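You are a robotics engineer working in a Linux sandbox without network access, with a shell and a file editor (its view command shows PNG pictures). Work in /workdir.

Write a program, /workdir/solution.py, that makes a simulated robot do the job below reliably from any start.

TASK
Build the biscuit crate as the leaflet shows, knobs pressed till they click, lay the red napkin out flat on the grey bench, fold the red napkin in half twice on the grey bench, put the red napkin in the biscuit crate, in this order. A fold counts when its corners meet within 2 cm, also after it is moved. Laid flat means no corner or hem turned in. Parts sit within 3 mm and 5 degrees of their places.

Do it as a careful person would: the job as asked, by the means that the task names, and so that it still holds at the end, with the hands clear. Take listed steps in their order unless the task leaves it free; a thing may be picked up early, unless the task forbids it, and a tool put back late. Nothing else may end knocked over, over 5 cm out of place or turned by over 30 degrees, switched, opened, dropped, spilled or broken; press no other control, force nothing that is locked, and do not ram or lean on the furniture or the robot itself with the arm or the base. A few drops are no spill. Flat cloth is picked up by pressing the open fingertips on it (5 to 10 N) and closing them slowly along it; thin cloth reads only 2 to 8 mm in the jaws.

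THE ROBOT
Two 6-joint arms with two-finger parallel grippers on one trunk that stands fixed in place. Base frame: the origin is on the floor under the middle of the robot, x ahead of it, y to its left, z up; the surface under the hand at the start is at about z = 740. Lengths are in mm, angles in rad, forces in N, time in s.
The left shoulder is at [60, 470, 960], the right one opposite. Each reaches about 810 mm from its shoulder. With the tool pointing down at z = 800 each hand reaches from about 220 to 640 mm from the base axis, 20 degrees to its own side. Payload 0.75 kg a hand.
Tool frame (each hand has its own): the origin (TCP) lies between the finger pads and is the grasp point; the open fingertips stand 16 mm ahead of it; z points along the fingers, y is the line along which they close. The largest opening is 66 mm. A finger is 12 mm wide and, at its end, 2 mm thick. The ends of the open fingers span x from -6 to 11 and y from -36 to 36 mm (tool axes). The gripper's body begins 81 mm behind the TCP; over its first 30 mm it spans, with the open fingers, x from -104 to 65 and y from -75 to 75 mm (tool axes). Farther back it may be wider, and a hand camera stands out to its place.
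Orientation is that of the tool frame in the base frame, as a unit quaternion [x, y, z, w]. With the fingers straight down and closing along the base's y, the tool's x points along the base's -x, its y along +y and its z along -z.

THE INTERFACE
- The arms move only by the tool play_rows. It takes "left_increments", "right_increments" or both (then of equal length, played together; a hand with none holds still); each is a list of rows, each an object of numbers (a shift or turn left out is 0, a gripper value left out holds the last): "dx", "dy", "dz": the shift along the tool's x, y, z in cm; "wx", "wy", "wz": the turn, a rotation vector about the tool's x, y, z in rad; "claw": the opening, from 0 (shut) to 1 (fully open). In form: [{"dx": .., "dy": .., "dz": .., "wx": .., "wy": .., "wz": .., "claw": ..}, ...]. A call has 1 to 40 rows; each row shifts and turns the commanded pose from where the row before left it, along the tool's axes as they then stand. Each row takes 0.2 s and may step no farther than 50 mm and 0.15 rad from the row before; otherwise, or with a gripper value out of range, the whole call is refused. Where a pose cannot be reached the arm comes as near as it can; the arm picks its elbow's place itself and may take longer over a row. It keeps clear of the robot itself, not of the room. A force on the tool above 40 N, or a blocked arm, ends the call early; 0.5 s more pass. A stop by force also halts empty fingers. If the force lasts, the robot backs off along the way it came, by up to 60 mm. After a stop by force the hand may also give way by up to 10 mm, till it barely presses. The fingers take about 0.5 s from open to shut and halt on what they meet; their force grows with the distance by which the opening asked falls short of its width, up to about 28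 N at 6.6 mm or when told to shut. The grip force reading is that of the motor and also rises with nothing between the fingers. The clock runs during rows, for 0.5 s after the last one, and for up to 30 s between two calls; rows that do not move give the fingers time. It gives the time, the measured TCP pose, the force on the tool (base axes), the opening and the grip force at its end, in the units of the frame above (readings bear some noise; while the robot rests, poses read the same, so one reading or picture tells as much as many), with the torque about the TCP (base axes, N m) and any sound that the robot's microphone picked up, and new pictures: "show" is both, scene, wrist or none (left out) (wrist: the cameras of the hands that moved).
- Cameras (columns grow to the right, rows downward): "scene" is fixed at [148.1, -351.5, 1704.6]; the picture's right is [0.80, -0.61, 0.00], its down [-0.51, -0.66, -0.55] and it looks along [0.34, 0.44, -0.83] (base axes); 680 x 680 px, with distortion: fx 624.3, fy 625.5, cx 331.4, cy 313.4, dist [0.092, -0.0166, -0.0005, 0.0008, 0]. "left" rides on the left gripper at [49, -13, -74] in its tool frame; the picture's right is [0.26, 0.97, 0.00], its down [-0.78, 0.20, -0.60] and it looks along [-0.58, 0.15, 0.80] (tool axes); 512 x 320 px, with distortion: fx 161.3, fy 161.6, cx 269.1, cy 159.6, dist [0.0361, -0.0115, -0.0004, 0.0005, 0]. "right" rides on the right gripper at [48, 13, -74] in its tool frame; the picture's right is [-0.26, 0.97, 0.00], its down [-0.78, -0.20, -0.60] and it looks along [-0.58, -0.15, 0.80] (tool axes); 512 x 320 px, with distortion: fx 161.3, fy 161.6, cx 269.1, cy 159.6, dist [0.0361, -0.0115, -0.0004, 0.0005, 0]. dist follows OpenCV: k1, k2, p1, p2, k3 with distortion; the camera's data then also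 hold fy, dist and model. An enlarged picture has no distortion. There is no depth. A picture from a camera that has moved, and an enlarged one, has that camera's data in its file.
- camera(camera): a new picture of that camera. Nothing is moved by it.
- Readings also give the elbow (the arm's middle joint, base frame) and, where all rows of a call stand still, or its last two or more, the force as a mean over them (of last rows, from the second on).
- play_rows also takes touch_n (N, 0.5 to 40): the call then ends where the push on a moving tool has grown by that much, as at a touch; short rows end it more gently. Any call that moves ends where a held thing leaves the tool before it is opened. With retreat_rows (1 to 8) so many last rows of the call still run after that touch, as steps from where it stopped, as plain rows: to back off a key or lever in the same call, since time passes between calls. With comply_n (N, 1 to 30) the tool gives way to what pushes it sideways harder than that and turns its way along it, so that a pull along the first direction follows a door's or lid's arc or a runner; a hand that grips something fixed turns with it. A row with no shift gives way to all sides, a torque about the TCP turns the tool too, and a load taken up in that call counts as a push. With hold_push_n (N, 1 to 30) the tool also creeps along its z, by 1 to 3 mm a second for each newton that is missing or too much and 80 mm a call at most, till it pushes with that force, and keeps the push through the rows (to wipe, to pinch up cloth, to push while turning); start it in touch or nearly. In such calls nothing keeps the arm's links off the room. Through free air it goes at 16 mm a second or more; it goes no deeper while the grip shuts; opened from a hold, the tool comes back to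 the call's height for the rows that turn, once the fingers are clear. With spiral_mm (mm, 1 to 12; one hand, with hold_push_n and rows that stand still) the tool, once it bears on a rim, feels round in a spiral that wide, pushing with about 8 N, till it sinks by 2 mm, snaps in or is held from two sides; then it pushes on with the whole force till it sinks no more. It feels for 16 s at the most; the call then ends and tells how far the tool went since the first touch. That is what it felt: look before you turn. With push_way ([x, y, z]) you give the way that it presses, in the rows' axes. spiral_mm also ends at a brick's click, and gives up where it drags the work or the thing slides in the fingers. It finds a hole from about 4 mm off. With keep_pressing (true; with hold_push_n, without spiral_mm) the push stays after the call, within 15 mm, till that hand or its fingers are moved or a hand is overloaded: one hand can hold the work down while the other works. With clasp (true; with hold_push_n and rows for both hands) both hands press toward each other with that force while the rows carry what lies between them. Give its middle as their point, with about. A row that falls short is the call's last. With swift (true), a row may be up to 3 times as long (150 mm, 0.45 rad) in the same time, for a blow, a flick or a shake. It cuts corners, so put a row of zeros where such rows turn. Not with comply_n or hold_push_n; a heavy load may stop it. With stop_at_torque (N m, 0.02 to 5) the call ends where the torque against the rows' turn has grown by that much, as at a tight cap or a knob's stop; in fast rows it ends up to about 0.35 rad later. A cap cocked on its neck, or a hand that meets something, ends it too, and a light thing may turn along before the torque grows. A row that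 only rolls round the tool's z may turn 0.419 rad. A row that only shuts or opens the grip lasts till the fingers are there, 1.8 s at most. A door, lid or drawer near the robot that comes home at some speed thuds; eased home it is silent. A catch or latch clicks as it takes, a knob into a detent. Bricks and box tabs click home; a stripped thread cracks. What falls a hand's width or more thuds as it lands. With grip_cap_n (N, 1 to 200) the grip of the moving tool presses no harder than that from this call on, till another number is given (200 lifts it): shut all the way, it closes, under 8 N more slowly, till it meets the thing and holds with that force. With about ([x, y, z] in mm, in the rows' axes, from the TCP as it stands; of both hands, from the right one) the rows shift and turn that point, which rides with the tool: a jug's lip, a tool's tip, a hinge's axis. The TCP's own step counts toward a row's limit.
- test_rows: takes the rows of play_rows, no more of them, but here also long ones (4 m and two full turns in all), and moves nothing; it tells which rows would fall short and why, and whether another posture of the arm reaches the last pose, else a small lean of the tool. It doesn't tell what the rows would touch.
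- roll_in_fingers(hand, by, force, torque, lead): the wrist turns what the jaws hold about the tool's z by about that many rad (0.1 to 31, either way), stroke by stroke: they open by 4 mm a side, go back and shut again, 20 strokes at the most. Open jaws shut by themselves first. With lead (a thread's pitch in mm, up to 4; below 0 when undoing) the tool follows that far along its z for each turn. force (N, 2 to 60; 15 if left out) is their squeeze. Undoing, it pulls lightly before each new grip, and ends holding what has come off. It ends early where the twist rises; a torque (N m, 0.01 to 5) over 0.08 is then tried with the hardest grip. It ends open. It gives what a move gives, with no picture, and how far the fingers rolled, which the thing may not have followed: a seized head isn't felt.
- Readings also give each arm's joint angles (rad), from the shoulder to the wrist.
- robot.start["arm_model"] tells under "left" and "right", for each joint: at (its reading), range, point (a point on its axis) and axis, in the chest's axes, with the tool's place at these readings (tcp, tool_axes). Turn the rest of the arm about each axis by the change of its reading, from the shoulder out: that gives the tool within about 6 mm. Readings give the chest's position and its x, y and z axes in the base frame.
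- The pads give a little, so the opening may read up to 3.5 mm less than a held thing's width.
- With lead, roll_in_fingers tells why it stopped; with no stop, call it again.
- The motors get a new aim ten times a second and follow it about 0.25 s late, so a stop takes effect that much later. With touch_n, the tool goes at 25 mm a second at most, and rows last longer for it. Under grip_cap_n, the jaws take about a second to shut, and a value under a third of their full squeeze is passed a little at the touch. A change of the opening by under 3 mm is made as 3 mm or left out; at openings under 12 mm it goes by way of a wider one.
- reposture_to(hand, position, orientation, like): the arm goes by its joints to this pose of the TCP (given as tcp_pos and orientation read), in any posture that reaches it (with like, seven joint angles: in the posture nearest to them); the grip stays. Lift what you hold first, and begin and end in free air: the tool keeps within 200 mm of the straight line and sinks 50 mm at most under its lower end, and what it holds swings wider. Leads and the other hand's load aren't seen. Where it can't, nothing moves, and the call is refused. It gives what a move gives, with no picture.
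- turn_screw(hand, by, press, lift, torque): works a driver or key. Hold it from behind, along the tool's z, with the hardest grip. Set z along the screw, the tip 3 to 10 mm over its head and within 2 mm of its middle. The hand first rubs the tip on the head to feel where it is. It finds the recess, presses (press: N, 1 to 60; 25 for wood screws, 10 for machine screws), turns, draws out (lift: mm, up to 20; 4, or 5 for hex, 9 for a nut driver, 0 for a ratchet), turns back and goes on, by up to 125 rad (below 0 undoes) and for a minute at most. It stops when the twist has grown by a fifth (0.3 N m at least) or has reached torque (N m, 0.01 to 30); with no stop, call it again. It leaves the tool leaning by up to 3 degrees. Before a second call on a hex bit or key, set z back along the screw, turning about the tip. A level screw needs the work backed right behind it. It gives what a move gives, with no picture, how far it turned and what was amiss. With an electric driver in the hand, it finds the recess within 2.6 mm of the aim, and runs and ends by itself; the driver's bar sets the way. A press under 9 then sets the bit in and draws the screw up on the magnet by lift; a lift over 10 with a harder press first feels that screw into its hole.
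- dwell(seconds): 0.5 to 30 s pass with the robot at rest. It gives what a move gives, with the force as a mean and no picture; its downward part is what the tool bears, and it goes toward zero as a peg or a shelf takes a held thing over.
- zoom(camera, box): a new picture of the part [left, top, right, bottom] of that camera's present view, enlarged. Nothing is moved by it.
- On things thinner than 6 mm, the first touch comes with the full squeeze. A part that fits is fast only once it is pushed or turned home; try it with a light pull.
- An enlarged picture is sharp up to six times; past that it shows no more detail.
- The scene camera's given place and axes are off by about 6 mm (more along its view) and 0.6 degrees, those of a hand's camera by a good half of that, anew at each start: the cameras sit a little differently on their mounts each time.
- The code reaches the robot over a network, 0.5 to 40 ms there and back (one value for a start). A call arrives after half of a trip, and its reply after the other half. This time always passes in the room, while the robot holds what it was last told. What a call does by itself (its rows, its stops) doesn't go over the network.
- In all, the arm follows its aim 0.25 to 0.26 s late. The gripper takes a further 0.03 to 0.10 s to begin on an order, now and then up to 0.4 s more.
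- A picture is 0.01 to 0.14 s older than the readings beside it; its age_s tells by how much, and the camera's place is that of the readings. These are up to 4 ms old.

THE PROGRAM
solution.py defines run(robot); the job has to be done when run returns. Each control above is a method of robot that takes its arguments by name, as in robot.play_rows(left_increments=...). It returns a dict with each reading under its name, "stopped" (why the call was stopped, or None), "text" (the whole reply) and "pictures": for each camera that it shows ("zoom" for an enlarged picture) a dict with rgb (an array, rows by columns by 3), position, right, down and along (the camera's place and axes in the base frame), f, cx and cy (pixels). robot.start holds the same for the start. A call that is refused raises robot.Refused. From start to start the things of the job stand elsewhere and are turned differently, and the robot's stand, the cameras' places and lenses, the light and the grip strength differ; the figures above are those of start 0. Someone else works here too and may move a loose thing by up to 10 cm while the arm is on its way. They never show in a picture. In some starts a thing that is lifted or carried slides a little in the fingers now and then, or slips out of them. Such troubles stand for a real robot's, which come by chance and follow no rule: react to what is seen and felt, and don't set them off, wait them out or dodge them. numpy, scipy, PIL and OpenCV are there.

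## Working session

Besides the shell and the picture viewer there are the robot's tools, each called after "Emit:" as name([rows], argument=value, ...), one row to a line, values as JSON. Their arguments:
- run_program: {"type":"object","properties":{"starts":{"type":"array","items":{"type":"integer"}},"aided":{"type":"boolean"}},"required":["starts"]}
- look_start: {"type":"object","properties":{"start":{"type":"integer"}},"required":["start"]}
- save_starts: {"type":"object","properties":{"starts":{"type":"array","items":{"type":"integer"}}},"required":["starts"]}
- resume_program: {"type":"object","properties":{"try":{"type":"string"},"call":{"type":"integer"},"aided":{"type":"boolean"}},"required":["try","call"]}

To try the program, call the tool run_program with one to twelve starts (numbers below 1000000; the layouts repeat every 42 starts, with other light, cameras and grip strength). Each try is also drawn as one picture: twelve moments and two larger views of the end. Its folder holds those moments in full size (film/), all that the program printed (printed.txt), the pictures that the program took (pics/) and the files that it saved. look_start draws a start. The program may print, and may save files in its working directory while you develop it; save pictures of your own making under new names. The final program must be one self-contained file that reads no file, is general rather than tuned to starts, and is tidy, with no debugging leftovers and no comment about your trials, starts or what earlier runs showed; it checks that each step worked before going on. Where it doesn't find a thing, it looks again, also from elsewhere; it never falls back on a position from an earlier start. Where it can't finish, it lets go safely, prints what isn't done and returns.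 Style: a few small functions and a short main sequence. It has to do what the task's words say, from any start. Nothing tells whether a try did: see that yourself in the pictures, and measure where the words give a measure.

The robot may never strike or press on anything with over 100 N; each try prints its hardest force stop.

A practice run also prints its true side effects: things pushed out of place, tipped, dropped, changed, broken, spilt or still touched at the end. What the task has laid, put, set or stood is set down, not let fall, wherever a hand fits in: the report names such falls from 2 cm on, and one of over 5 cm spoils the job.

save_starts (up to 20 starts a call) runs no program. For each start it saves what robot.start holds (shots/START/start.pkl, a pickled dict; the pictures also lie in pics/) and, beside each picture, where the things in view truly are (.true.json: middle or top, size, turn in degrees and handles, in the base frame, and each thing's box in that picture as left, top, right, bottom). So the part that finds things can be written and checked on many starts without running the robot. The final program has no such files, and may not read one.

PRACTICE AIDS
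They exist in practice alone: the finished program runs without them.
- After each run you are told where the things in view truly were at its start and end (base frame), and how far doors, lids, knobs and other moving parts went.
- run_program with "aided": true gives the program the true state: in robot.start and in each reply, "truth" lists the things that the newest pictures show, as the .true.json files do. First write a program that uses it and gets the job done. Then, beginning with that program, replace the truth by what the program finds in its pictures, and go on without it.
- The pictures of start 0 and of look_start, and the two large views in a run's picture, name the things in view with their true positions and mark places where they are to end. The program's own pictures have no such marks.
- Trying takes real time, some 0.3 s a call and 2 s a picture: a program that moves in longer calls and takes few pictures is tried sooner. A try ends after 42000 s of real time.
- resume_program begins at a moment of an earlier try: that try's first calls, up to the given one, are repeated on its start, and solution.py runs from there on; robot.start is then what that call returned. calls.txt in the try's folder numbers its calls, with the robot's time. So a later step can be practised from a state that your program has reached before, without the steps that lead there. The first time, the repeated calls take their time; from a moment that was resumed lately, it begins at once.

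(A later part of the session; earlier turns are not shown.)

```bash
cd /workdir && cat lib/g_arm.py lib/h_cell.py
```

```text
# ---------------------------------------------------------------- arms

UPPER, FOREARM, HAND, ELBOW_OFFSET = 305.85, 300.0, 199.8, 0.196
FLANGE = np.array([[0.0, 0, 1], [0, 1, 0], [-1, 0, 0]])
LIMITS = np.array([[-2.9, 2.9], [-1.7, 1.19], [0.5, 2.9], [-2.9, 2.9], [-1.65, 2.05], [-2.9, 2.9]])
EASY = np.array([0, 0, 0, 0, 1.0, 0])
STIFFNESS = np.array([200, 200, 200, 60, 60, 60]) * 1e3      # N mm / rad
HAND_BOXES = (((-26, 26), (-79, 79), (-98, -70)), ((20, 69), (-35, 35), (-95, -64)),      # the hand's body in tool axes, with a margin
              ((-122, -22), (-28, 28), (-140, -88)), ((-45, 45), (-45, 45), (-250, -98)))
HAND_CORNERS = np.vstack([block(*box) for box in HAND_BOXES])


def links(q):
    """Elbow, wrist and tool pose at the joint angles q, from the shoulder."""
    waist = rotation(q[0] * Z)
    fore = waist @ rotation((q[1] + q[2] - np.pi / 2) * Y) @ rotation(q[3] * X)
    R = fore @ rotation(q[4] * Y) @ rotation(q[5] * X) @ FLANGE
    elbow = UPPER * waist @ [np.sin(q[1] + ELBOW_OFFSET), 0, np.cos(q[1] + ELBOW_OFFSET)]
    wrist = elbow + FOREARM * fore[:, 0]
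    return elbow, wrist, frame(wrist + HAND * R[:, 2], R)


def angles(T, near):
    """Joint angles for a tool pose (from the shoulder), the wrist's as near as can be to `near`."""
    w = T[:3, 3] - HAND * T[:3, 2]
    span = np.linalg.norm(w)
    bend = np.arccos(np.clip((span ** 2 - UPPER ** 2 - FOREARM ** 2) / (2 * UPPER * FOREARM), -1, 1))
    q = [np.arctan2(w[1], w[0]),
         np.arccos(w[2] / span) - np.arctan2(FOREARM * np.sin(bend), UPPER + FOREARM * np.cos(bend)) - ELBOW_OFFSET,
         bend + ELBOW_OFFSET]
    rest = (rotation(q[0] * Z) @ rotation((q[1] + q[2] - np.pi / 2) * Y)).T @ T[:3, :3] @ FLANGE.T
    a, b, c = np.arctan2(rest[1, 0], -rest[2, 0]), np.arccos(np.clip(rest[0, 0], -1, 1)), np.arctan2(rest[0, 1], rest[0, 2])
    wrists = [near[3:] + wrap(np.array(v) - near[3:], 2 * np.pi) for v in ((a, b, c), (a + np.pi, -b, c + np.pi))]
    return np.r_[q, min(wrists, key=lambda v: np.abs(v - near[3:]) @ [1, 1, 0.3])]


def lags(q):
    """How far friction and weight hold each joint back while its reading rises, and while it falls."""
    lifting = 0.65 + 0.004 * np.hypot(*links(q)[1][:2])
    return np.radians([[-0.12, 0.25, 0.0, -0.15, -0.25, -0.15], [0.12, lifting, 0.7, 0.15, 0.25, 0.15]])


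def line(start, *stops, step=25.0):
    """Poses along straight lines from the start through the stops."""
    path = [start]
    for T in stops:
        A, d = path[-1], gap(path[-1], T)
        n = int(np.ceil(max(np.linalg.norm(d[:3]) / step, np.linalg.norm(d[3:]) / min(0.1, step / 150), 0.5)))
        path += [nudged(A, d * (i + 1) / n) for i in range(n)]
    return path[1:]


class Arm:
    """One arm. pose is where the tool truly is, goal where it was last sent, aim what the motors were told for that."""

    def __init__(self, robot, side):
        self.robot, self.side, self.camera = robot, side, Camera(robot, side)
        self.signs = np.array([-1, 1, 1, -1, 1, -1]) if side == "left" else np.ones(6)
        self.shoulder = np.add(robot.start["chest position"], robot.start["arm_model"][side]["point"][1])
        self.errors = np.zeros(15)       # of the joints' zeros, of the shoulder's place, and of the camera's mount
        self.sightings, self.clicks = [], 0
        self.read(robot.start)
        self.goal, self.q, self.aim, self.way = self.pose, self.joints, self.told(self.joints), np.ones(6)
        self.at, self.trim = self.joints, np.zeros(6)
        self.inner = 1                   # which finger, by the tool's y, is on the side of the cloth that the hand holds
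        self.wall = 618.0                # the room's left wall lies beyond this
        self.mount = inv(self.aim) @ self.camera.first.eye

    def read(self, reply):
        get = lambda name: np.array(reply[f"{self.side}_{name}"], float)
        told = frame(get("tcp_pos") - self.shoulder, Rotation.from_quat(get("orientation")).as_matrix())
        self.joints = angles(told, np.delete(get("joint angles"), 2) * self.signs)
        self.width, self.force = float(get("width")), get("wrist_force")
        self.stopped = reply["stopped"]
        self.clicks += any(line.startswith("heard") and ("snap" in line or "click" in line) for line in reply["text"].splitlines())
        self.torque = get("torque"); self.squeeze = float(get("grasp_force"))

    @property
    def pose(self):
        return self.forward(self.joints, self.errors)

    def told(self, q):
        return shifted(links(q)[2], self.shoulder)

    def forward(self, q, errors):
        return shifted(links(q + errors[:6])[2], self.shoulder + errors[6:9])

    def posture(self, T, near=EASY):
        """The joint readings at which the tool truly is at T; None where it is out of reach."""
        q = angles(shifted(T, -self.shoulder - self.errors[6:9]), near) - self.errors[:6]
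        x, y, z = apply(T, HAND_CORNERS).T
        by_shelf, by_leaflet = (x > 490) & (y < -570), (y > -190) & (z < 1020) & (x > 655 + 0.45 * (z - BENCH))
        clear = y.max() < self.wall and not np.any(by_shelf | by_leaflet)
        return q if clear and np.all(q > LIMITS[:, 0]) and np.all(q < LIMITS[:, 1]) else None

    def postures(self, path, q):
        """The joint readings along a path that begins next to q; None where the arm cannot follow it."""
        found = [q]
        for T in path:
            found.append(self.posture(T, found[-1]))
            if found[-1] is None or np.abs(found[-1] - found[-2]).max() > 0.6:
                return None
        return found[1:]

    # the camera on the hand

    def joints_of(self, picture):
        return angles(shifted(picture.eye @ inv(self.mount), -self.shoulder), self.joints)

    def eye(self, q, errors=None):
        errors = self.errors if errors is None else errors
        return self.forward(q, errors) @ nudged(self.mount, errors[9:])

    def learn(self, q, eye):
        """Takes in where the camera was found to be at these joint readings, and works out the arm's errors anew."""
        noise = eye.doubt + np.diag(np.repeat([0.3, 0.001], 3)) ** 2
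        self.sightings.append((q, eye.T, np.linalg.cholesky(np.linalg.inv(noise)).T))
        usual = np.r_[np.radians([1, 0.7, 0.7, 3, 3, 3]), 5, 5, 3, 4, 4, 4, np.radians([0.35] * 3)]
        misses = lambda x: np.concatenate([x] + [w @ gap(self.eye(q, x * usual), T) for q, T, w in self.sightings])
        self.errors = least_squares(misses, self.errors / usual, loss="soft_l1", f_scale=3).x * usual

    # moving

    def aim_for(self, q, lead=True):
        """What to tell the motors for these readings."""
        if lead:
            moves = np.abs(q - self.at) > 0.0015
            self.way, self.at = np.where(moves, np.sign(q - self.at), self.way), np.where(moves, q, self.at)
        self.q = q
        return self.told(q - np.where(self.way > 0, *lags(q)) + self.trim)

    def aims(self, path, lead):
        postures = self.postures(path, self.q)
        if postures is None:
            raise Failed(f"the {self.side} arm cannot reach {path[-1][:3, 3].round()}")
        return [self.aim] + [self.aim_for(q, lead) for q in postures]

    def took(self, reply, path, aims, exact):
        """Notes a reply. After a stop, or a push that the robot made by itself, the aim is about where the tool is."""
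        self.read(reply)
        self.goal, self.aim = path[-1], aims[-1]
        if self.stopped or not exact:
            self.goal, self.q, self.aim, self.trim = self.pose, self.joints, self.told(self.joints - lags(self.joints).mean(0)), np.zeros(6)
        self.at = np.where(np.abs(self.joints - self.at) > 0.009, self.joints, self.at)

    def play(self, path, width=None, lead=True, **options):
        return play({self: path}, width, lead, **options)

    def move(self, *stops, step=25.0, rest=0, **options):
        path = line(self.goal, *stops, step=step)
        return self.play(path + path[-1:] * rest, **options)

    def grip(self, width, rows=3, **options):
        self.play([self.goal] * rows, width, **options)

    def settle(self):
        """Reads the arm anew, and from now on allows for what its joints have fallen short by."""
        self.read(self.robot.dwell(seconds=0.5))
        self.trim += 0.5 * np.clip(self.q - self.joints, -0.008, 0.008)

    def relax(self, rows=2):
        """Stops pushing on whatever the tool touches."""
        self.play(line(self.goal, self.pose, step=6) + [self.pose] * rows, lead=False)

    def leaning(self, force):
        """The aim at which the tool, which rests on something, pushes on it with this force."""
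        slopes = np.array([gap(links(self.q)[2], links(self.q + 1e-4 * d)[2])[:3] / 1e-4 for d in np.eye(6)])
        self.trim = slopes @ force / STIFFNESS
        return self.aim_for(self.q, False)

    def lean_on(self, force):
        aims = [self.aim] + line(self.aim, self.leaning(force), step=2.5)
        return send({self: [self.goal]}, {self: aims + aims[-1:]})

    def rise(self, height, **options):
        self.move(shifted(self.goal, max(height - self.goal[2, 3], 0) * Z), **options)

    def off_wall(self, T, q):
        """A pose next to T with room for the hand to turn, and its posture; None if T has that room."""
        short = max(T[1, 3], (T[:3, 3] - HAND * T[:3, 2])[1]) + 135 - self.wall
        postures = self.postures(line(T, shifted(T, -short * Y)), q) if short > 0 else None
        return postures and (shifted(T, -short * Y), postures[-1])

    def swing(self, T, q=None):
        """Goes to T by the joints, through free air."""
        q = self.posture(T) if q is None else q
        if q is None:
            raise Failed(f"the {self.side} arm cannot reach {T[:3, 3].round()}")
        leaving, coming = self.off_wall(self.goal, self.q), self.off_wall(T, q)
        if leaving:
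            self.move(leaving[0])
        self.reposture(*(coming or (T, q)))
        if coming:
            self.move(T)

    def reposture(self, T, q, splits=2):
        """One move by the joints, or several where the robot finds no way at once."""
        self.trim = np.zeros(6)
        aim = self.aim_for(q)
        try:
            self.took(self.robot.reposture_to(
                hand=self.side, position=aim[:3, 3].tolist(), orientation=Rotation.from_matrix(aim[:3, :3]).as_quat().tolist(),
                like=np.insert(q * self.signs, 2, 0).tolist()), [T], [aim], True)
        except self.robot.Refused:
            log('   REFUSED swing', self.side, self.joints, q)
            if not splits:
                raise Failed(f"the {self.side} arm finds no way to {T[:3, 3].round()}")
            self.at, middle = self.joints, (self.joints + q) / 2 - [0, 0.12, 0, 0, 0, 0]
            self.reposture(self.forward(middle, self.errors), middle, splits - 1)
            self.reposture(T, q, splits - 1)


def play(paths, width=None, lead=True, **options):
    """Plays a path for one arm, or equally long ones for both. True if it ran to its end."""
    return send(paths, {arm: arm.aims(path, lead) for arm, path in paths.items()}, width, **options)


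def send(paths, aims, width=None, **options):
    count = len(next(iter(aims.values()))) - 1
    rows = {arm: [] for arm in paths}
    for i, opening in enumerate(np.broadcast_to(width, count)):
        steps = {arm: gap(poses[i], poses[i + 1]) for arm, poses in aims.items()}
        parts = int(max(max(np.linalg.norm(d[:3]) / 48, np.linalg.norm(d[3:]) / 0.145) for d in steps.values())) + 1
        for (arm, d), k in itertools.product(steps.items(), range(parts)):
            axes = nudged(aims[arm][i], d * k / parts)[:3, :3]
            row = dict(zip(("dx", "dy", "dz", "wx", "wy", "wz"), (np.r_[d[:3] @ axes / 10, d[3:] @ axes] / parts).tolist()))
            rows[arm].append(row if opening is None else dict(row, claw=float(opening) / OPENING))
    first = next(iter(paths))
    for i in range(0, len(rows[first]), 40):
        reply = first.robot.play_rows(**{arm.side + "_increments": rows[arm][i:i + 40] for arm in paths}, **options)
        if reply["stopped"]:
            break
    for arm, path in paths.items():
        arm.took(reply, path, aims[arm], "hold_push_n" not in options)
    return not reply["stopped"]


# ---------------------------------------------------------------- looking

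CLOSE = (3, 1.5, 0.8, 0.6)               # how far (mm) the rounds of a fit look for an edge
NEAR = (8, 5) + CLOSE
FAR = (30, 20, 12) + NEAR


class Cell:
    """The robot, and what is known of the things on the bench."""

    def __init__(self, robot):
        self.robot = robot
        self.arms = self.left, self.right = Arm(robot, "left"), Arm(robot, "right")
        self.scene = Camera(robot, "scene")
        self.scene_eye = self.scene.first.eye
        self.things, self.base, self.rack = [], None, None
        self.watcher = self.right        # the arm whose camera is on the crate
        self.chance = np.random.default_rng(0)     # varies the way of a renewed attempt
        self.built = {}                  # the parts on the base, each with its place in the base's frame

    def place_crate(self, T):
        self.base.T = T
        for part, place in self.built.items():
            part.T = T @ place

    def views(self, regions, arms=(), scene=True, trust=1.0):
        """Enlarged pictures of each region (a set of points), each with a Guess of its camera."""
        views = []
        if scene:
            eye = Guess(self.scene_eye, None, 0.3 * trust, 0.02 * trust)
            views += [(self.scene.shoot(self.scene.box_round(points, eye.T)), eye) for points in regions]
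        for arm in arms:
            pictures = [arm.camera.shoot(arm.camera.box_round(points, arm.eye(arm.joints))) for points in regions]
            eye = Guess(arm.eye(arm.joints_of(pictures[len(pictures) // 2])), None, trust, 0.15 * trust)
            views += [(picture, eye) for picture in pictures]
        return views

    def fit(self, views, things, reaches=NEAR):
        fit(views, things, [t for t in self.things if t not in things], reaches)


def aimed(arm, target, distance, bearing, elevation, roll=0.0, off=25.0):
    """The tool pose from which the hand's camera sees the target clear of the fingers."""
    sight = -(np.cos(np.radians(elevation)) * level(bearing) + np.sin(np.radians(elevation)) * Z)
    right = unit(np.cross(Z, sight))
    axes = np.column_stack([right, np.cross(sight, right), sight]) @ turn(Z, roll) @ turn(X, -off)
    return frame(target - distance * sight, axes) @ inv(arm.mount)


def park(*arms):
    for arm in arms:
        T = frame([250, 470 if arm.side == "left" else -450, 1020], pointing_down())
        if not np.allclose(arm.goal, T):
            arm.swing(T)


def clear_view(cell, middle):
    """Takes the hands to where they hide least of a place from the scene camera."""
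    arm, eye = cell.right, cell.scene_eye[:3, 3]
    sights = unit(np.r_[middle[:2], BENCH] + block(*[np.linspace(-210, 210, 11)] * 2, [0]) - eye)

    def hidden(T):
        elbow, wrist, tool = links(arm.posture(T))
        body = np.linspace([0 * Z, elbow, wrist], [elbow, wrist, tool[:3, 3]], 8).reshape(-1, 3) + arm.shoulder - eye
        return np.mean(np.linalg.norm(np.cross(sights[:, None], body), axis=-1).min(1) < 65)

    park(*cell.arms)
    rest = min(arm.goal, frame([230, -620, 950], pointing_down(-40)), frame([760, -450, 930], pointing_down(0, 50)), key=hidden)
    if rest is not arm.goal:
        arm.swing(rest)


def calibrate(cell, arm, base):
    """Finds the errors of an arm's readings by looking at the crate's base from several sides."""
    side = 1 if arm.side == "left" else -1
    for distance, turned, elevation, roll in ((300, 0, 55, 0), (260, 35, 65, 50), (300, -30, 45, -40), (240, 20, 80, -50),
                                              (360, 30, 40, 10), (260, -15, 60, 60), (330, 0, 70, 0)):
        target = base.T[:3, 3] + 30 * Z
        T = aimed(arm, target, distance, heading(arm.shoulder - target) + side * turned, elevation, side * roll)
        if arm.posture(T) is None:
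            continue
        arm.swing(T)
        arm.grip(OPENING, 1)
        base.expect(base.T)
        picture = arm.camera.shoot()
        eye = Guess(arm.eye(arm.joints_of(picture)), None, 10, 4)
        cell.fit([(picture, eye)], [base], (30,) + FAR)
        pictures = [arm.camera.shoot(arm.camera.box_round(apply(base.T, block(xs, ys, [0, 80])), eye.T, 0))
                    for xs in ((-140, -40), (40, 140)) for ys in ((-140, -40), (40, 140))]
        cell.fit([(picture, eye) for picture in pictures], [base], CLOSE)
        log('cal', arm.side, base.matched, base.seen, gap(eye.prior, eye.T)[:3], np.degrees(gap(eye.prior, eye.T)[3:]))
        if base.share > 0.45:
            arm.learn(arm.joints_of(pictures[2]), eye)
    log('errors', np.degrees(arm.errors[:6]), arm.errors[6:12])
```

```bash
cd /workdir && cat lib/l_napkin.py lib/m_hold.py
```

```text
# ---------------------------------------------------------------- seeing the napkin

SIDE, CHECK, STRIPE = 327.0, 38.5, 12.0  # the napkin's side, and the pitch and width of its pale stripes
DOT = 1.5                                # mm to a pixel of the map
MAP = np.stack(np.meshgrid(np.arange(190, 730, DOT), np.arange(-700, 380, DOT), [BENCH + 1]), -1)[:, :, 0]


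def weave(u, v):
    """The dye at a point, measured from the napkin's white corner: 0 is white or off the napkin, 1 is red."""
    inside = (np.minimum(u, v) > 0) & (np.maximum(u, v) < SIDE)
    return np.float32(inside * (0.5 * (u % CHECK > STRIPE) + 0.5 * (v % CHECK > STRIPE)))


def disc(radius):
    return cv2.getStructuringElement(cv2.MORPH_ELLIPSE, (2 * int(radius / DOT) + 1,) * 2)


def sample(chart, points):
    """The values of a map at a sheet of points."""
    return cv2.remap(np.float32(chart), np.float32((points[..., :2] - MAP[0, 0, :2]) / DOT), None, cv2.INTER_LINEAR)


def patch(T, half):
    """A square sheet of points round the origin of T, one for each pixel."""
    span = np.arange(-int(half / DOT), int(half / DOT) + 1) * DOT
    return apply(T, np.stack(np.meshgrid(span, span, [0]), -1)[:, :, 0])


def unlike(dye, free, pattern, weights):
    """For each place of a pattern on a map, how much they differ where the view is free, and how much of the view is free."""
    over = lambda chart, kernel: cv2.filter2D(np.float32(chart), -1, np.float32(kernel), borderType=cv2.BORDER_CONSTANT)
    seen = np.maximum(over(free, weights), 1e-3)
    squares = over(free * dye ** 2, weights) - 2 * over(free * dye, weights * pattern) + over(free, weights * pattern ** 2)
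    return np.sqrt(np.maximum(squares, 0) / seen), seen / weights.sum()


class Look:
    """The bench as it would look from straight above: its dye, where the view is free, and where the napkin is."""

    def __init__(self, things, picture, eye, floor=0.0):
        at = np.float32(picture.project(MAP + floor * Z, eye) - 0.5)
        flat = lambda image: cv2.remap(np.float32(image), at, None, cv2.INTER_LINEAR)
        hidden = (paint(things, lambda p: picture.project(p, eye), eye, tuple(picture.size)) >= 0) | (picture.likeness("robot") > 0.5)
        self.free = flat(~ndimage.binary_dilation(ndimage.binary_opening(hidden, iterations=2), iterations=3)) > 0.99
        self.dye = flat(picture.likeness("pink") + picture.likeness("red")) * self.free / 2
        cloth = (self.dye > 0.25) & (cv2.dilate(np.uint8(self.dye > 0.75), disc(14)) > 0)
        labels = ndimage.label(cv2.morphologyEx(np.uint8(cloth), cv2.MORPH_CLOSE, disc(9)))[0]
        self.mask = ndimage.binary_fill_holes(labels == 1 + np.argmax(np.bincount(labels.ravel(), minlength=2)[1:]))
        self.points = MAP[self.mask]
        self.area = len(self.points) * DOT ** 2
        self.whole = self.area > 0.1 * SIDE ** 2 and np.sum(cv2.dilate(np.uint8(self.mask), disc(6)) & ~self.free) < 0.004 * len(self.points)
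        self.picture, self.eye = picture, eye

    def outline(self):
        pixels = max(cv2.findContours(np.uint8(self.mask), cv2.RETR_EXTERNAL, cv2.CHAIN_APPROX_NONE)[0], key=len)[:, 0]
        return ndimage.gaussian_filter1d(MAP[pixels[:, 1], pixels[:, 0]], 2, axis=0, mode="wrap")

    def rim(self):
        """Places all round the outline, each with the heading into the cloth and how well the stripes run with the outline there."""
        outline, places = self.outline(), []
        for point, way in list(zip(outline, np.roll(outline, -14, axis=0) - np.roll(outline, 14, axis=0)))[::8]:
            inward = max(heading(way) + 90, heading(way) - 90, key=lambda h: sample(self.mask, patch(frame(point + 9 * level(h)), 6)).sum())
            dye = sample(self.dye, patch(frame(point + 27 * level(inward), turn(Z, inward)), 26))
            places.append((point, inward, (dye.mean(0).var() + dye.mean(1).var()) / (dye.var() + 1e-3)))
        return places

    def corners(self):
        """The napkin's own corners that lie open on the bench, the clearest first: how unlike the pattern each is,
        its pose (x and y along its hems), and its number in the round of four."""
        window = ndimage.find_objects(cv2.dilate(np.uint8(self.mask), disc(45)))[0]
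        trials = []
        for number, angle in itertools.product(range(4), range(0, 360, 4)):
            local = patch(frame(R=turn(Z, -angle)), 58)
            depth = local[..., :2].min(-1)
            weights = (depth > -13) * ramp(np.linalg.norm(local, axis=-1), 58, 30)
            uv = (local - [SIDE / 2, SIDE / 2, 0]) @ turn(Z, 90 * number).T + SIDE / 2
            pattern = cv2.GaussianBlur(weave(uv[..., 0], uv[..., 1]), (0, 0), 1.2)
            differs, seen = unlike(self.dye[window], self.free[window], pattern, weights)
            trials.append(np.where(seen > 0.85, differs, 1))
        least, which = np.min(trials, axis=0), np.argmin(trials, axis=0)
        best = (least < 0.2) & (least == ndimage.minimum_filter(least, int(60 / DOT)))
        found = [(float(d), frame(p, turn(Z, 4 * (k % 90))), k // 90) for d, p, k in zip(least[best], MAP[window][best], which[best])]
        return sorted(found, key=lambda corner: corner[0])

    def squares(self, least=0.55):
        """The middles of the red squares, of which at least so much is to be seen."""
        _, _, stats, middles = cv2.connectedComponentsWithStats(np.uint8(self.mask & (self.dye > 0.75)), connectivity=4)
        share = stats[:, 4] * (DOT / (CHECK - STRIPE)) ** 2
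        return MAP[0, 0, :2] + DOT * middles[(share > least) & (share < 1.45)]

    def edge(self, point, inward):
        """Where the napkin begins along a line through a point; None if it does not begin near there."""
        steps = np.arange(-36, 37.0)
        line_up = apply(frame(point, turn(Z, inward)), np.stack(np.meshgrid(steps, np.arange(-13, 14), [0]), -1)[:, :, 0])
        cloth = (2 * (sample(self.dye, line_up).mean(0) > 0.2) - 1) * (sample(self.free, line_up).mean(0) > 0.5)
        at = np.argmin(np.cumsum(cloth))
        if 8 <= at < len(steps) - 9 and cloth[at - 8:at].mean() < -0.5 < 0.5 < cloth[at + 1:at + 9].mean():
            return point + (steps[at] + 0.5) * level(inward)

    def box(self):
        """The four corners of the napkin as it lies: near right, far right, far left, near left."""
        points = np.c_[cv2.boxPoints(cv2.minAreaRect(np.float32(self.points[:, :2]))), [BENCH + 1] * 4]
        return self.trued(points[[np.argmax(points @ level(wrap(heading(points[1] - points[0]), 90) + a)) for a in (-135, -45, 45, 135)]])

    def tips(self):
        """The points of the napkin that reach farthest into the corners of its box."""
        box = self.box()
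        return self.points[np.argmax(self.points @ (box - box.mean(0)).T, axis=0)]

    def trued(self, points):
        """Four rough corners, each moved on to the edges next to it where these are to be seen."""
        corners = points.copy()
        for i, side in itertools.product(range(4), (-1, 1)):
            along, across = (unit(points[(i + k) % 4] - points[i]) for k in (side, -side))
            found = self.edge(points[i] + 30 * along + 8 * across, heading(across))
            corners[i] += 0 if found is None else (found - points[i]) @ across * across
        return corners


def grid_of(places):
    """Numbers the middles of red squares by row and column, from 0. Also gives the grid's two steps."""
    steps = (places[:, None] - places).reshape(-1, 2) @ [1, 1j]
    axes = turn(Z, np.degrees(np.angle((steps[np.abs(np.abs(steps) - CHECK) < 5] ** 4).sum())) / 4)[:2, :2]
    checks = places @ axes / CHECK
    numbers = np.round(checks - np.angle(np.exp(2j * np.pi * checks).sum(0)) / (2 * np.pi))
    return numbers - numbers.min(0), CHECK * axes.T


def lies_flat(look):
    """Whether all the napkin's squares are to be seen, in their rows, and no corner or hem is missing round them."""
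    places = look.squares()
    log('   squares', len(places), 'area', look.area / SIDE ** 2)
    if len(places) != 64:
        return False
    numbers, steps = grid_of(places)
    bends = places - numbers @ steps
    uv = np.stack(np.meshgrid(*[np.arange(-9, SIDE + 9, DOT)] * 2, indexing="ij"), -1)
    pattern, seen = weave(uv[..., 0], uv[..., 1]), []
    for flips in itertools.product((0, 1), repeat=2):
        checks = (uv - (CHECK + STRIPE) / 2) / CHECK
        checks = np.where(flips, 7 - checks, checks)
        weights = np.exp(-2.5 * np.linalg.norm(checks[..., None, :] - numbers, axis=-1))
        seen.append(sample(look.dye, checks @ steps + weights @ bends / weights.sum(-1, keepdims=True)))
    dye = min(seen, key=lambda chart: np.abs(chart - pattern).mean())
    missing = cv2.distanceTransform(np.uint8((dye < 0.15) & (cv2.blur(pattern, (3, 3)) > 0.2)), cv2.DIST_L2, 5).max() * DOT
    log('   flat: ripple', float(np.ptp(bends, axis=0).max()), 'missing', float(missing), numbers.max(0))
    return numbers.max() == 7 and np.ptp(bends, axis=0).max() < 20 and missing < 6.5


def look_with(cell, arm, middle, half, floor=0.0):
    """A look at a square of the bench with a hand's camera, or with the scene camera."""
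    picture, eye = cell.views([np.r_[middle[:2], BENCH] + block([-half, half], [-half, half], [0])], [arm] if arm else [], not arm)[0]
    look = Look([thing for thing in cell.things if thing is not cell.base or not floor], picture, eye.T, floor)
    draw_look(look, middle, half)
    return look


def look_over(cell, arm, spot, half=190, floor=0.0):
    """A look from above with a free hand."""
    target = np.r_[spot[:2], BENCH]
    poses = [aimed(arm, target, 140 + half, heading(arm.shoulder - target), elevation) for elevation in (75, 65, 55, 45)]
    arm.swing(next((T for T in poses if arm.posture(T) is not None), poses[-1]))
    arm.grip(OPENING, 1)
    return look_with(cell, arm, target, half, floor)


def find_napkin(cell, near=(455, 0), half=360):
    """Looks for the napkin with the scene camera, and with the hands' cameras where that does not show all of it."""
    cell.room_over = relief(cell.things)
    clear_view(cell, near)
    looks = [look_with(cell, None, near, half)]
    for spot in ((480, -250), (620, -400), (470, 80)):
        park(*cell.arms)
        if looks[-1].whole:
            return looks[-1]
        spot = looks[-1].points.mean(0) if looks[-1].area > 0.04 * SIDE ** 2 else spot
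        looks.append(look_over(cell, cell.left if spot[1] > -120 else cell.right, spot, 260))
    park(*cell.arms)
    look = max(looks, key=lambda look: look.area)
    if look.area < 0.1 * SIDE ** 2:
        raise Failed("the napkin is not to be seen")
    return look


# ---------------------------------------------------------------- holding the napkin
# A stance is a tool pose as six numbers that can be blended: the place of the fingertips,
# the hand's lean (a level rotation vector) and its turn about the upright (degrees).

TIPS = frame([3.75, 0, TIP])             # the middle of the fingers' ends, in the tool's frame
HOVER = BENCH + 115
BRINK = 258.0                            # fingertips are set down beyond this, clear of the bench's edge
LEANS = np.arange(-0.72, 0.73, 0.08)
DEPTH = 30.0                             # how much of a single hem a hand takes
GRIPS = {1: 2.0, 2: 3.0, 4: 3.0}         # the opening that holds so many layers without creasing them


def side_of(arm):
    return 1 if arm.side == "left" else -1


def tipped(toward, angle):
    """The lean that takes the hand's body toward a level direction."""
    return angle * np.cross(Z, toward)[:2]


def posed(stance):
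    return frame(stance[:3], rotation([*stance[3:5], 0]) @ pointing_down(stance[5])) @ inv(TIPS)


def within_roll(arm, point, yaw, limit=180):
    """The turn about the upright as the wrist has to reach it, with the hand at a point."""
    waist = heading(point - arm.shoulder)
    return waist + np.clip(wrap(yaw - waist), -limit, limit)


def stance_of(arm):
    axes, point = arm.goal[:3, :3], (arm.goal @ TIPS)[:3, 3]
    lean = unit(np.cross(-Z, axes[:, 2])) * np.arccos(np.clip(-axes[2, 2], -1, 1))
    return np.r_[point, lean[:2], within_roll(arm, point, heading(-rotation(-lean) @ axes[:, 0]))]


def moved(stance, by):
    return stance + np.r_[by, 0, 0, 0]


def eased(arm, stance):
    """The stance with the hand leaning back toward its shoulder as far as the arm needs."""
    def effort(tilt):
        q = arm.posture(posed(stance + tilt * back))
        return np.inf if q is None else strain(q) + 3 * tilt ** 2
    back = np.r_[0, 0, 0, np.cross(level(heading(stance[:3] - arm.shoulder)), Z)]
    return stance + min(np.arange(0, 1.4, 0.06), key=effort) * back


def holding(arm, point, inward, lean=(0, 0)):
    """A stance with the fingertips at a point and the inner finger toward a heading."""
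    return eased(arm, np.r_[point, lean, within_roll(arm, np.array(point), inward - 90 * arm.inner, 160)])


def at_height(arm, height):
    now = stance_of(arm)
    return eased(arm, moved(now, (BENCH + height - now[2]) * Z))


def unblocked(arms):
    """After a stop: cloth that shifts in the fingers is no reason to break off, but anything else is."""
    arm = next(iter(arms))
    if "left the tool" not in arm.stopped:
        raise Failed("a hand has met something")
    return arm


def glide(routes, step=14.0, rest=1, width=None, **options):
    """Takes one or both hands through their stances, in step with each other."""
    paths = {arm: [stance_of(arm)] for arm in routes}
    for stops in zip(*routes.values()):
        changes = [np.abs(stop - path[-1]) for stop, path in zip(stops, paths.values())]
        count = 1 + int(max(max(np.linalg.norm(d[:3]) / step, np.hypot(*d[3:5]) / 0.08, d[5] / 6) for d in changes))
        for stop, path in zip(stops, paths.values()):
            path += list(np.linspace(path[-1], stop, count + 1)[1:])
    paths = {arm: [posed(s) for s in path[1:] + path[-1:] * rest] for arm, path in paths.items()}
    while not play(paths, width, **options):
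        arm = unblocked(paths)
        done = np.argmin([np.linalg.norm(gap(arm.pose, T)[:3]) for T in paths[arm]])
        paths = {arm: path[done:] for arm, path in paths.items()}


def bear(arms, force):
    """Has the fingertips, which rest on something, press on it with this force."""
    aims = {}
    for arm in arms:
        start, arm.goal = arm.aim, shifted(arm.goal, (arm.pose[2, 3] - arm.goal[2, 3]) * Z)
        arm.aims([arm.goal], False)
        step = gap(start, arm.leaning(-force * Z))
        aims[arm] = [nudged(start, k * step) for k in (0, 0.25, 0.5, 0.75, 1, 1)]
    send({arm: [arm.goal] for arm in arms}, aims)


def come_near(stances, width):
    glide({arm: [moved(stance, 12 * Z)] for arm, stance in stances.items()}, width=width)
    for arm in stances:
        arm.settle()


def touch(stances):
    """Sets the fingertips down afresh, wherever they stand."""
    glide({arm: [moved(stance_of(arm), max(stance[2] + 7 - stance_of(arm)[2], 0) * Z), moved(stance, 7 * Z), moved(stance, -5 * Z)]
           for arm, stance in stances.items()}, 3, 2)


def lift_off(arms, height, **options):
    for arm in arms:
        arm.trim = np.zeros(6)
    glide({arm: [moved(stance_of(arm), k ** 1.6 * height * Z) for k in np.linspace(0.2, 1, 6)] for arm in arms}, rest=0, **options)


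def back_off(arms, height=100):
    glide({arm: [at_height(arm, max(height, stance_of(arm)[2] - BENCH))] for arm in arms}, 20, 0)


def footing(cell, arm, spot, inward, opening, inners=(1, -1), leans=LEANS):
    """The easiest way to set both fingertips on the bench round a spot, in line with a heading:
    its cost, the stance, and which finger is ahead."""
    hand, ways = hand_points(opening), [(np.inf, None, 0)]
    for inner, lean in itertools.product(inners, leans if spot[0] - abs(level(inward)[0]) * opening / 2 > BRINK else ()):
        stance = np.r_[spot[:2], BENCH + 2 + 5 * abs(lean), lean * level(inward)[:2], within_roll(arm, spot, inward - 90 * inner)]
        cost = 4 * lean ** 2 + column(arm, posed(stance), HOVER)[0]
        if cost < ways[-1][0] and cell.room_over(apply(posed(stance), hand[hand[:, 2] < -5])) > 8:
            ways.append((cost, stance, inner))
    return ways[-1]


def tilted(arm, stance, slope):
    """The stance with the inner fingertip raised and the outer one lowered."""
    return stance + np.r_[0, 0, 0, tipped(-arm.inner * level(stance[5] + 90), slope), 0]


def tip_height(arm, finger):
    """How high the inner (1) or the outer (-1) fingertip is."""
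    return apply(arm.pose @ TIPS, finger * arm.inner * (arm.width / 2 + 1) * Y)[2]


def straddle(stances, opening, layers):
    """Presses the outer fingertip of each hand on the bench and the inner one on the cloth, having felt how high each is.
    Gives how much higher the inner one is set."""
    come_near(stances, opening)
    touch({arm: tilted(arm, stance, (3 + 0.7 * layers) / opening) for arm, stance in stances.items()})
    bench = {arm: tip_height(arm, -1) for arm in stances}
    stances = {arm: moved(stance, (bench[arm] - BENCH) * Z) for arm, stance in stances.items()}
    touch({arm: tilted(arm, stance, (0.7 * layers - 2.5) / opening) for arm, stance in stances.items()})
    rises = {arm: tip_height(arm, 1) - bench[arm] + 0.7 for arm in stances}
    touch({arm: tilted(arm, stance, rises[arm] / opening) for arm, stance in stances.items()})
    bear(stances, 6)
    log('  straddle', *[np.array([bench[a] - BENCH, rises[a] - 0.7, tip_height(a, -1) - bench[a], tip_height(a, 1) - bench[a]]) for a in stances])
    return rises


def gather(rises, opening, layers):
    """Shuts each hand, keeping the inner finger on the cloth and the outer one, which goes most of the way, on the bench."""
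    grip, starts = GRIPS[layers], {arm: (tilted(arm, stance_of(arm), -rise / opening), arm.trim) for arm, rise in rises.items()}
    pose = lambda arm, w: posed(moved(tilted(arm, starts[arm][0], rises[arm] / max(w, 0.55 * opening)),
                                      (opening - w) / 4 * arm.inner * level(starts[arm][0][5] + 90)))
    for _ in range(4):
        widths = np.r_[np.arange(max(arm.width for arm in rises) - 4, 12, -4), grip, grip, grip]
        for arm in rises:
            arm.trim = starts[arm][1]
        if play({arm: [pose(arm, w) for w in widths] for arm in rises}, widths, False, grip_cap_n=200):
            break
        if "force" in arm.stopped:
            play({arm: [arm.goal] * 4 for arm in rises}, grip, False)
            break
    for arm in rises:
        for wider in (5, 8, 12):         # a fold that stands across the jaws tips over when it is let loose
            if arm.width > grip + 3:
                log('  JAM', arm.side, arm.width)
                arm.grip(min(arm.width + wider, OPENING), lead=False)
                any(arm.play([arm.goal] * 4, grip, False) for _ in range(2))


def scoop(cell, hems, depth=DEPTH, layers=1, inners=None, leans=None):
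    """Takes the napkin by a place on its edge for each hand (given with the heading into the cloth): one finger pins it,
    the other slides in over the bench and pushes the edge up against the first. False if an edge is not there."""
    opening = min(depth + 16, OPENING)

    def plan(arm, point, inners):
        inward = hems[arm][1]
        spot = point + (depth + 1 - opening / 2) * level(inward)
        cost, stance, arm.inner = footing(cell, arm, spot, inward, opening, inners, [leans[arm]] if leans else LEANS)
        log('  plan', arm.side, cost, stance, arm.inner)
        return stance

    stances = {arm: plan(arm, hems[arm][0], [inners[arm]] if inners else (1, -1)) for arm in hems}
    if any(stance is None for stance in stances.values()):
        return False
    for arm, stance in stances.items():
        swing_over(arm, posed(stance), HOVER)
    glide({arm: [moved(stance, 55 * Z)] for arm, stance in stances.items()}, 20, 2, OPENING)
    edges = {arm: look_with(cell, arm, hem[0], 60).edge(*hem) for arm, hem in hems.items()}
    log('  edges', *hems.values(), *edges.values())
    stances = {arm: None if edge is None else plan(arm, edge, [arm.inner]) for arm, edge in edges.items()}
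    if any(stance is None for stance in stances.values()):
        back_off(hems)
        return False
    gather(straddle(stances, opening, layers), opening, layers)
    w = [arm.width for arm in hems]
    lift_off(hems, 24, grip_cap_n=2 + 3 * layers)
    log('  SCOOPED', depth, w, [arm.width for arm in hems], [arm.squeeze for arm in hems]); peek(hems, 'up')
    return True


def let_go(*arms):
    """Opens the hands just over the bench, so that what they hold springs out flat."""
    if any(stance_of(arm)[2] > BENCH + 36 for arm in arms):
        glide({arm: [at_height(arm, 28)] for arm in arms}, 10)
    any(play({arm: [arm.goal] * 3 for arm in arms}, 60, grip_cap_n=200) for _ in range(2))
    back_off(arms)


def roll_out(arms, ahead, far, rise=6.0):
    """Opens the hands low over the bench while the rear finger goes on toward a heading and tips the held hem over."""
    shares, paths = np.array([0.1, 0.25, 0.45, 0.7, 1, 1]), {}
    widths = 5 + 45 * np.minimum(1.5 * shares, 1)
    for arm in arms:
        front = arm.goal[:3, 1] * np.sign(arm.goal[:3, 1] @ level(ahead))
        paths[arm] = [shifted(arm.goal, k * (far * level(ahead) + rise * Z) + w / 2 * front) for k, w in zip(shares, widths)]
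    while not play(paths, widths, grip_cap_n=200):
        unblocked(arms)
        paths, widths = {arm: path[-3:] for arm, path in paths.items()}, widths[-3:]
    back_off(arms)


def slide(routes):
    """Sets the shut fingertips of one or both hands on the napkin and draws it over the bench through their stances."""
    for arm, route in routes.items():
        swing_over(arm, posed(route[0]), HOVER)
    firsts = {arm: route[0] for arm, route in routes.items()}
    come_near(firsts, 0)
    touch(firsts)
    bear(routes, 1.5)
    glide({arm: [moved(stance, (stance_of(arm)[2] - route[0][2]) * Z) for stance in route[1:]] for arm, route in routes.items()}, 7)
    lift_off(routes, 40)
    back_off(routes)
```

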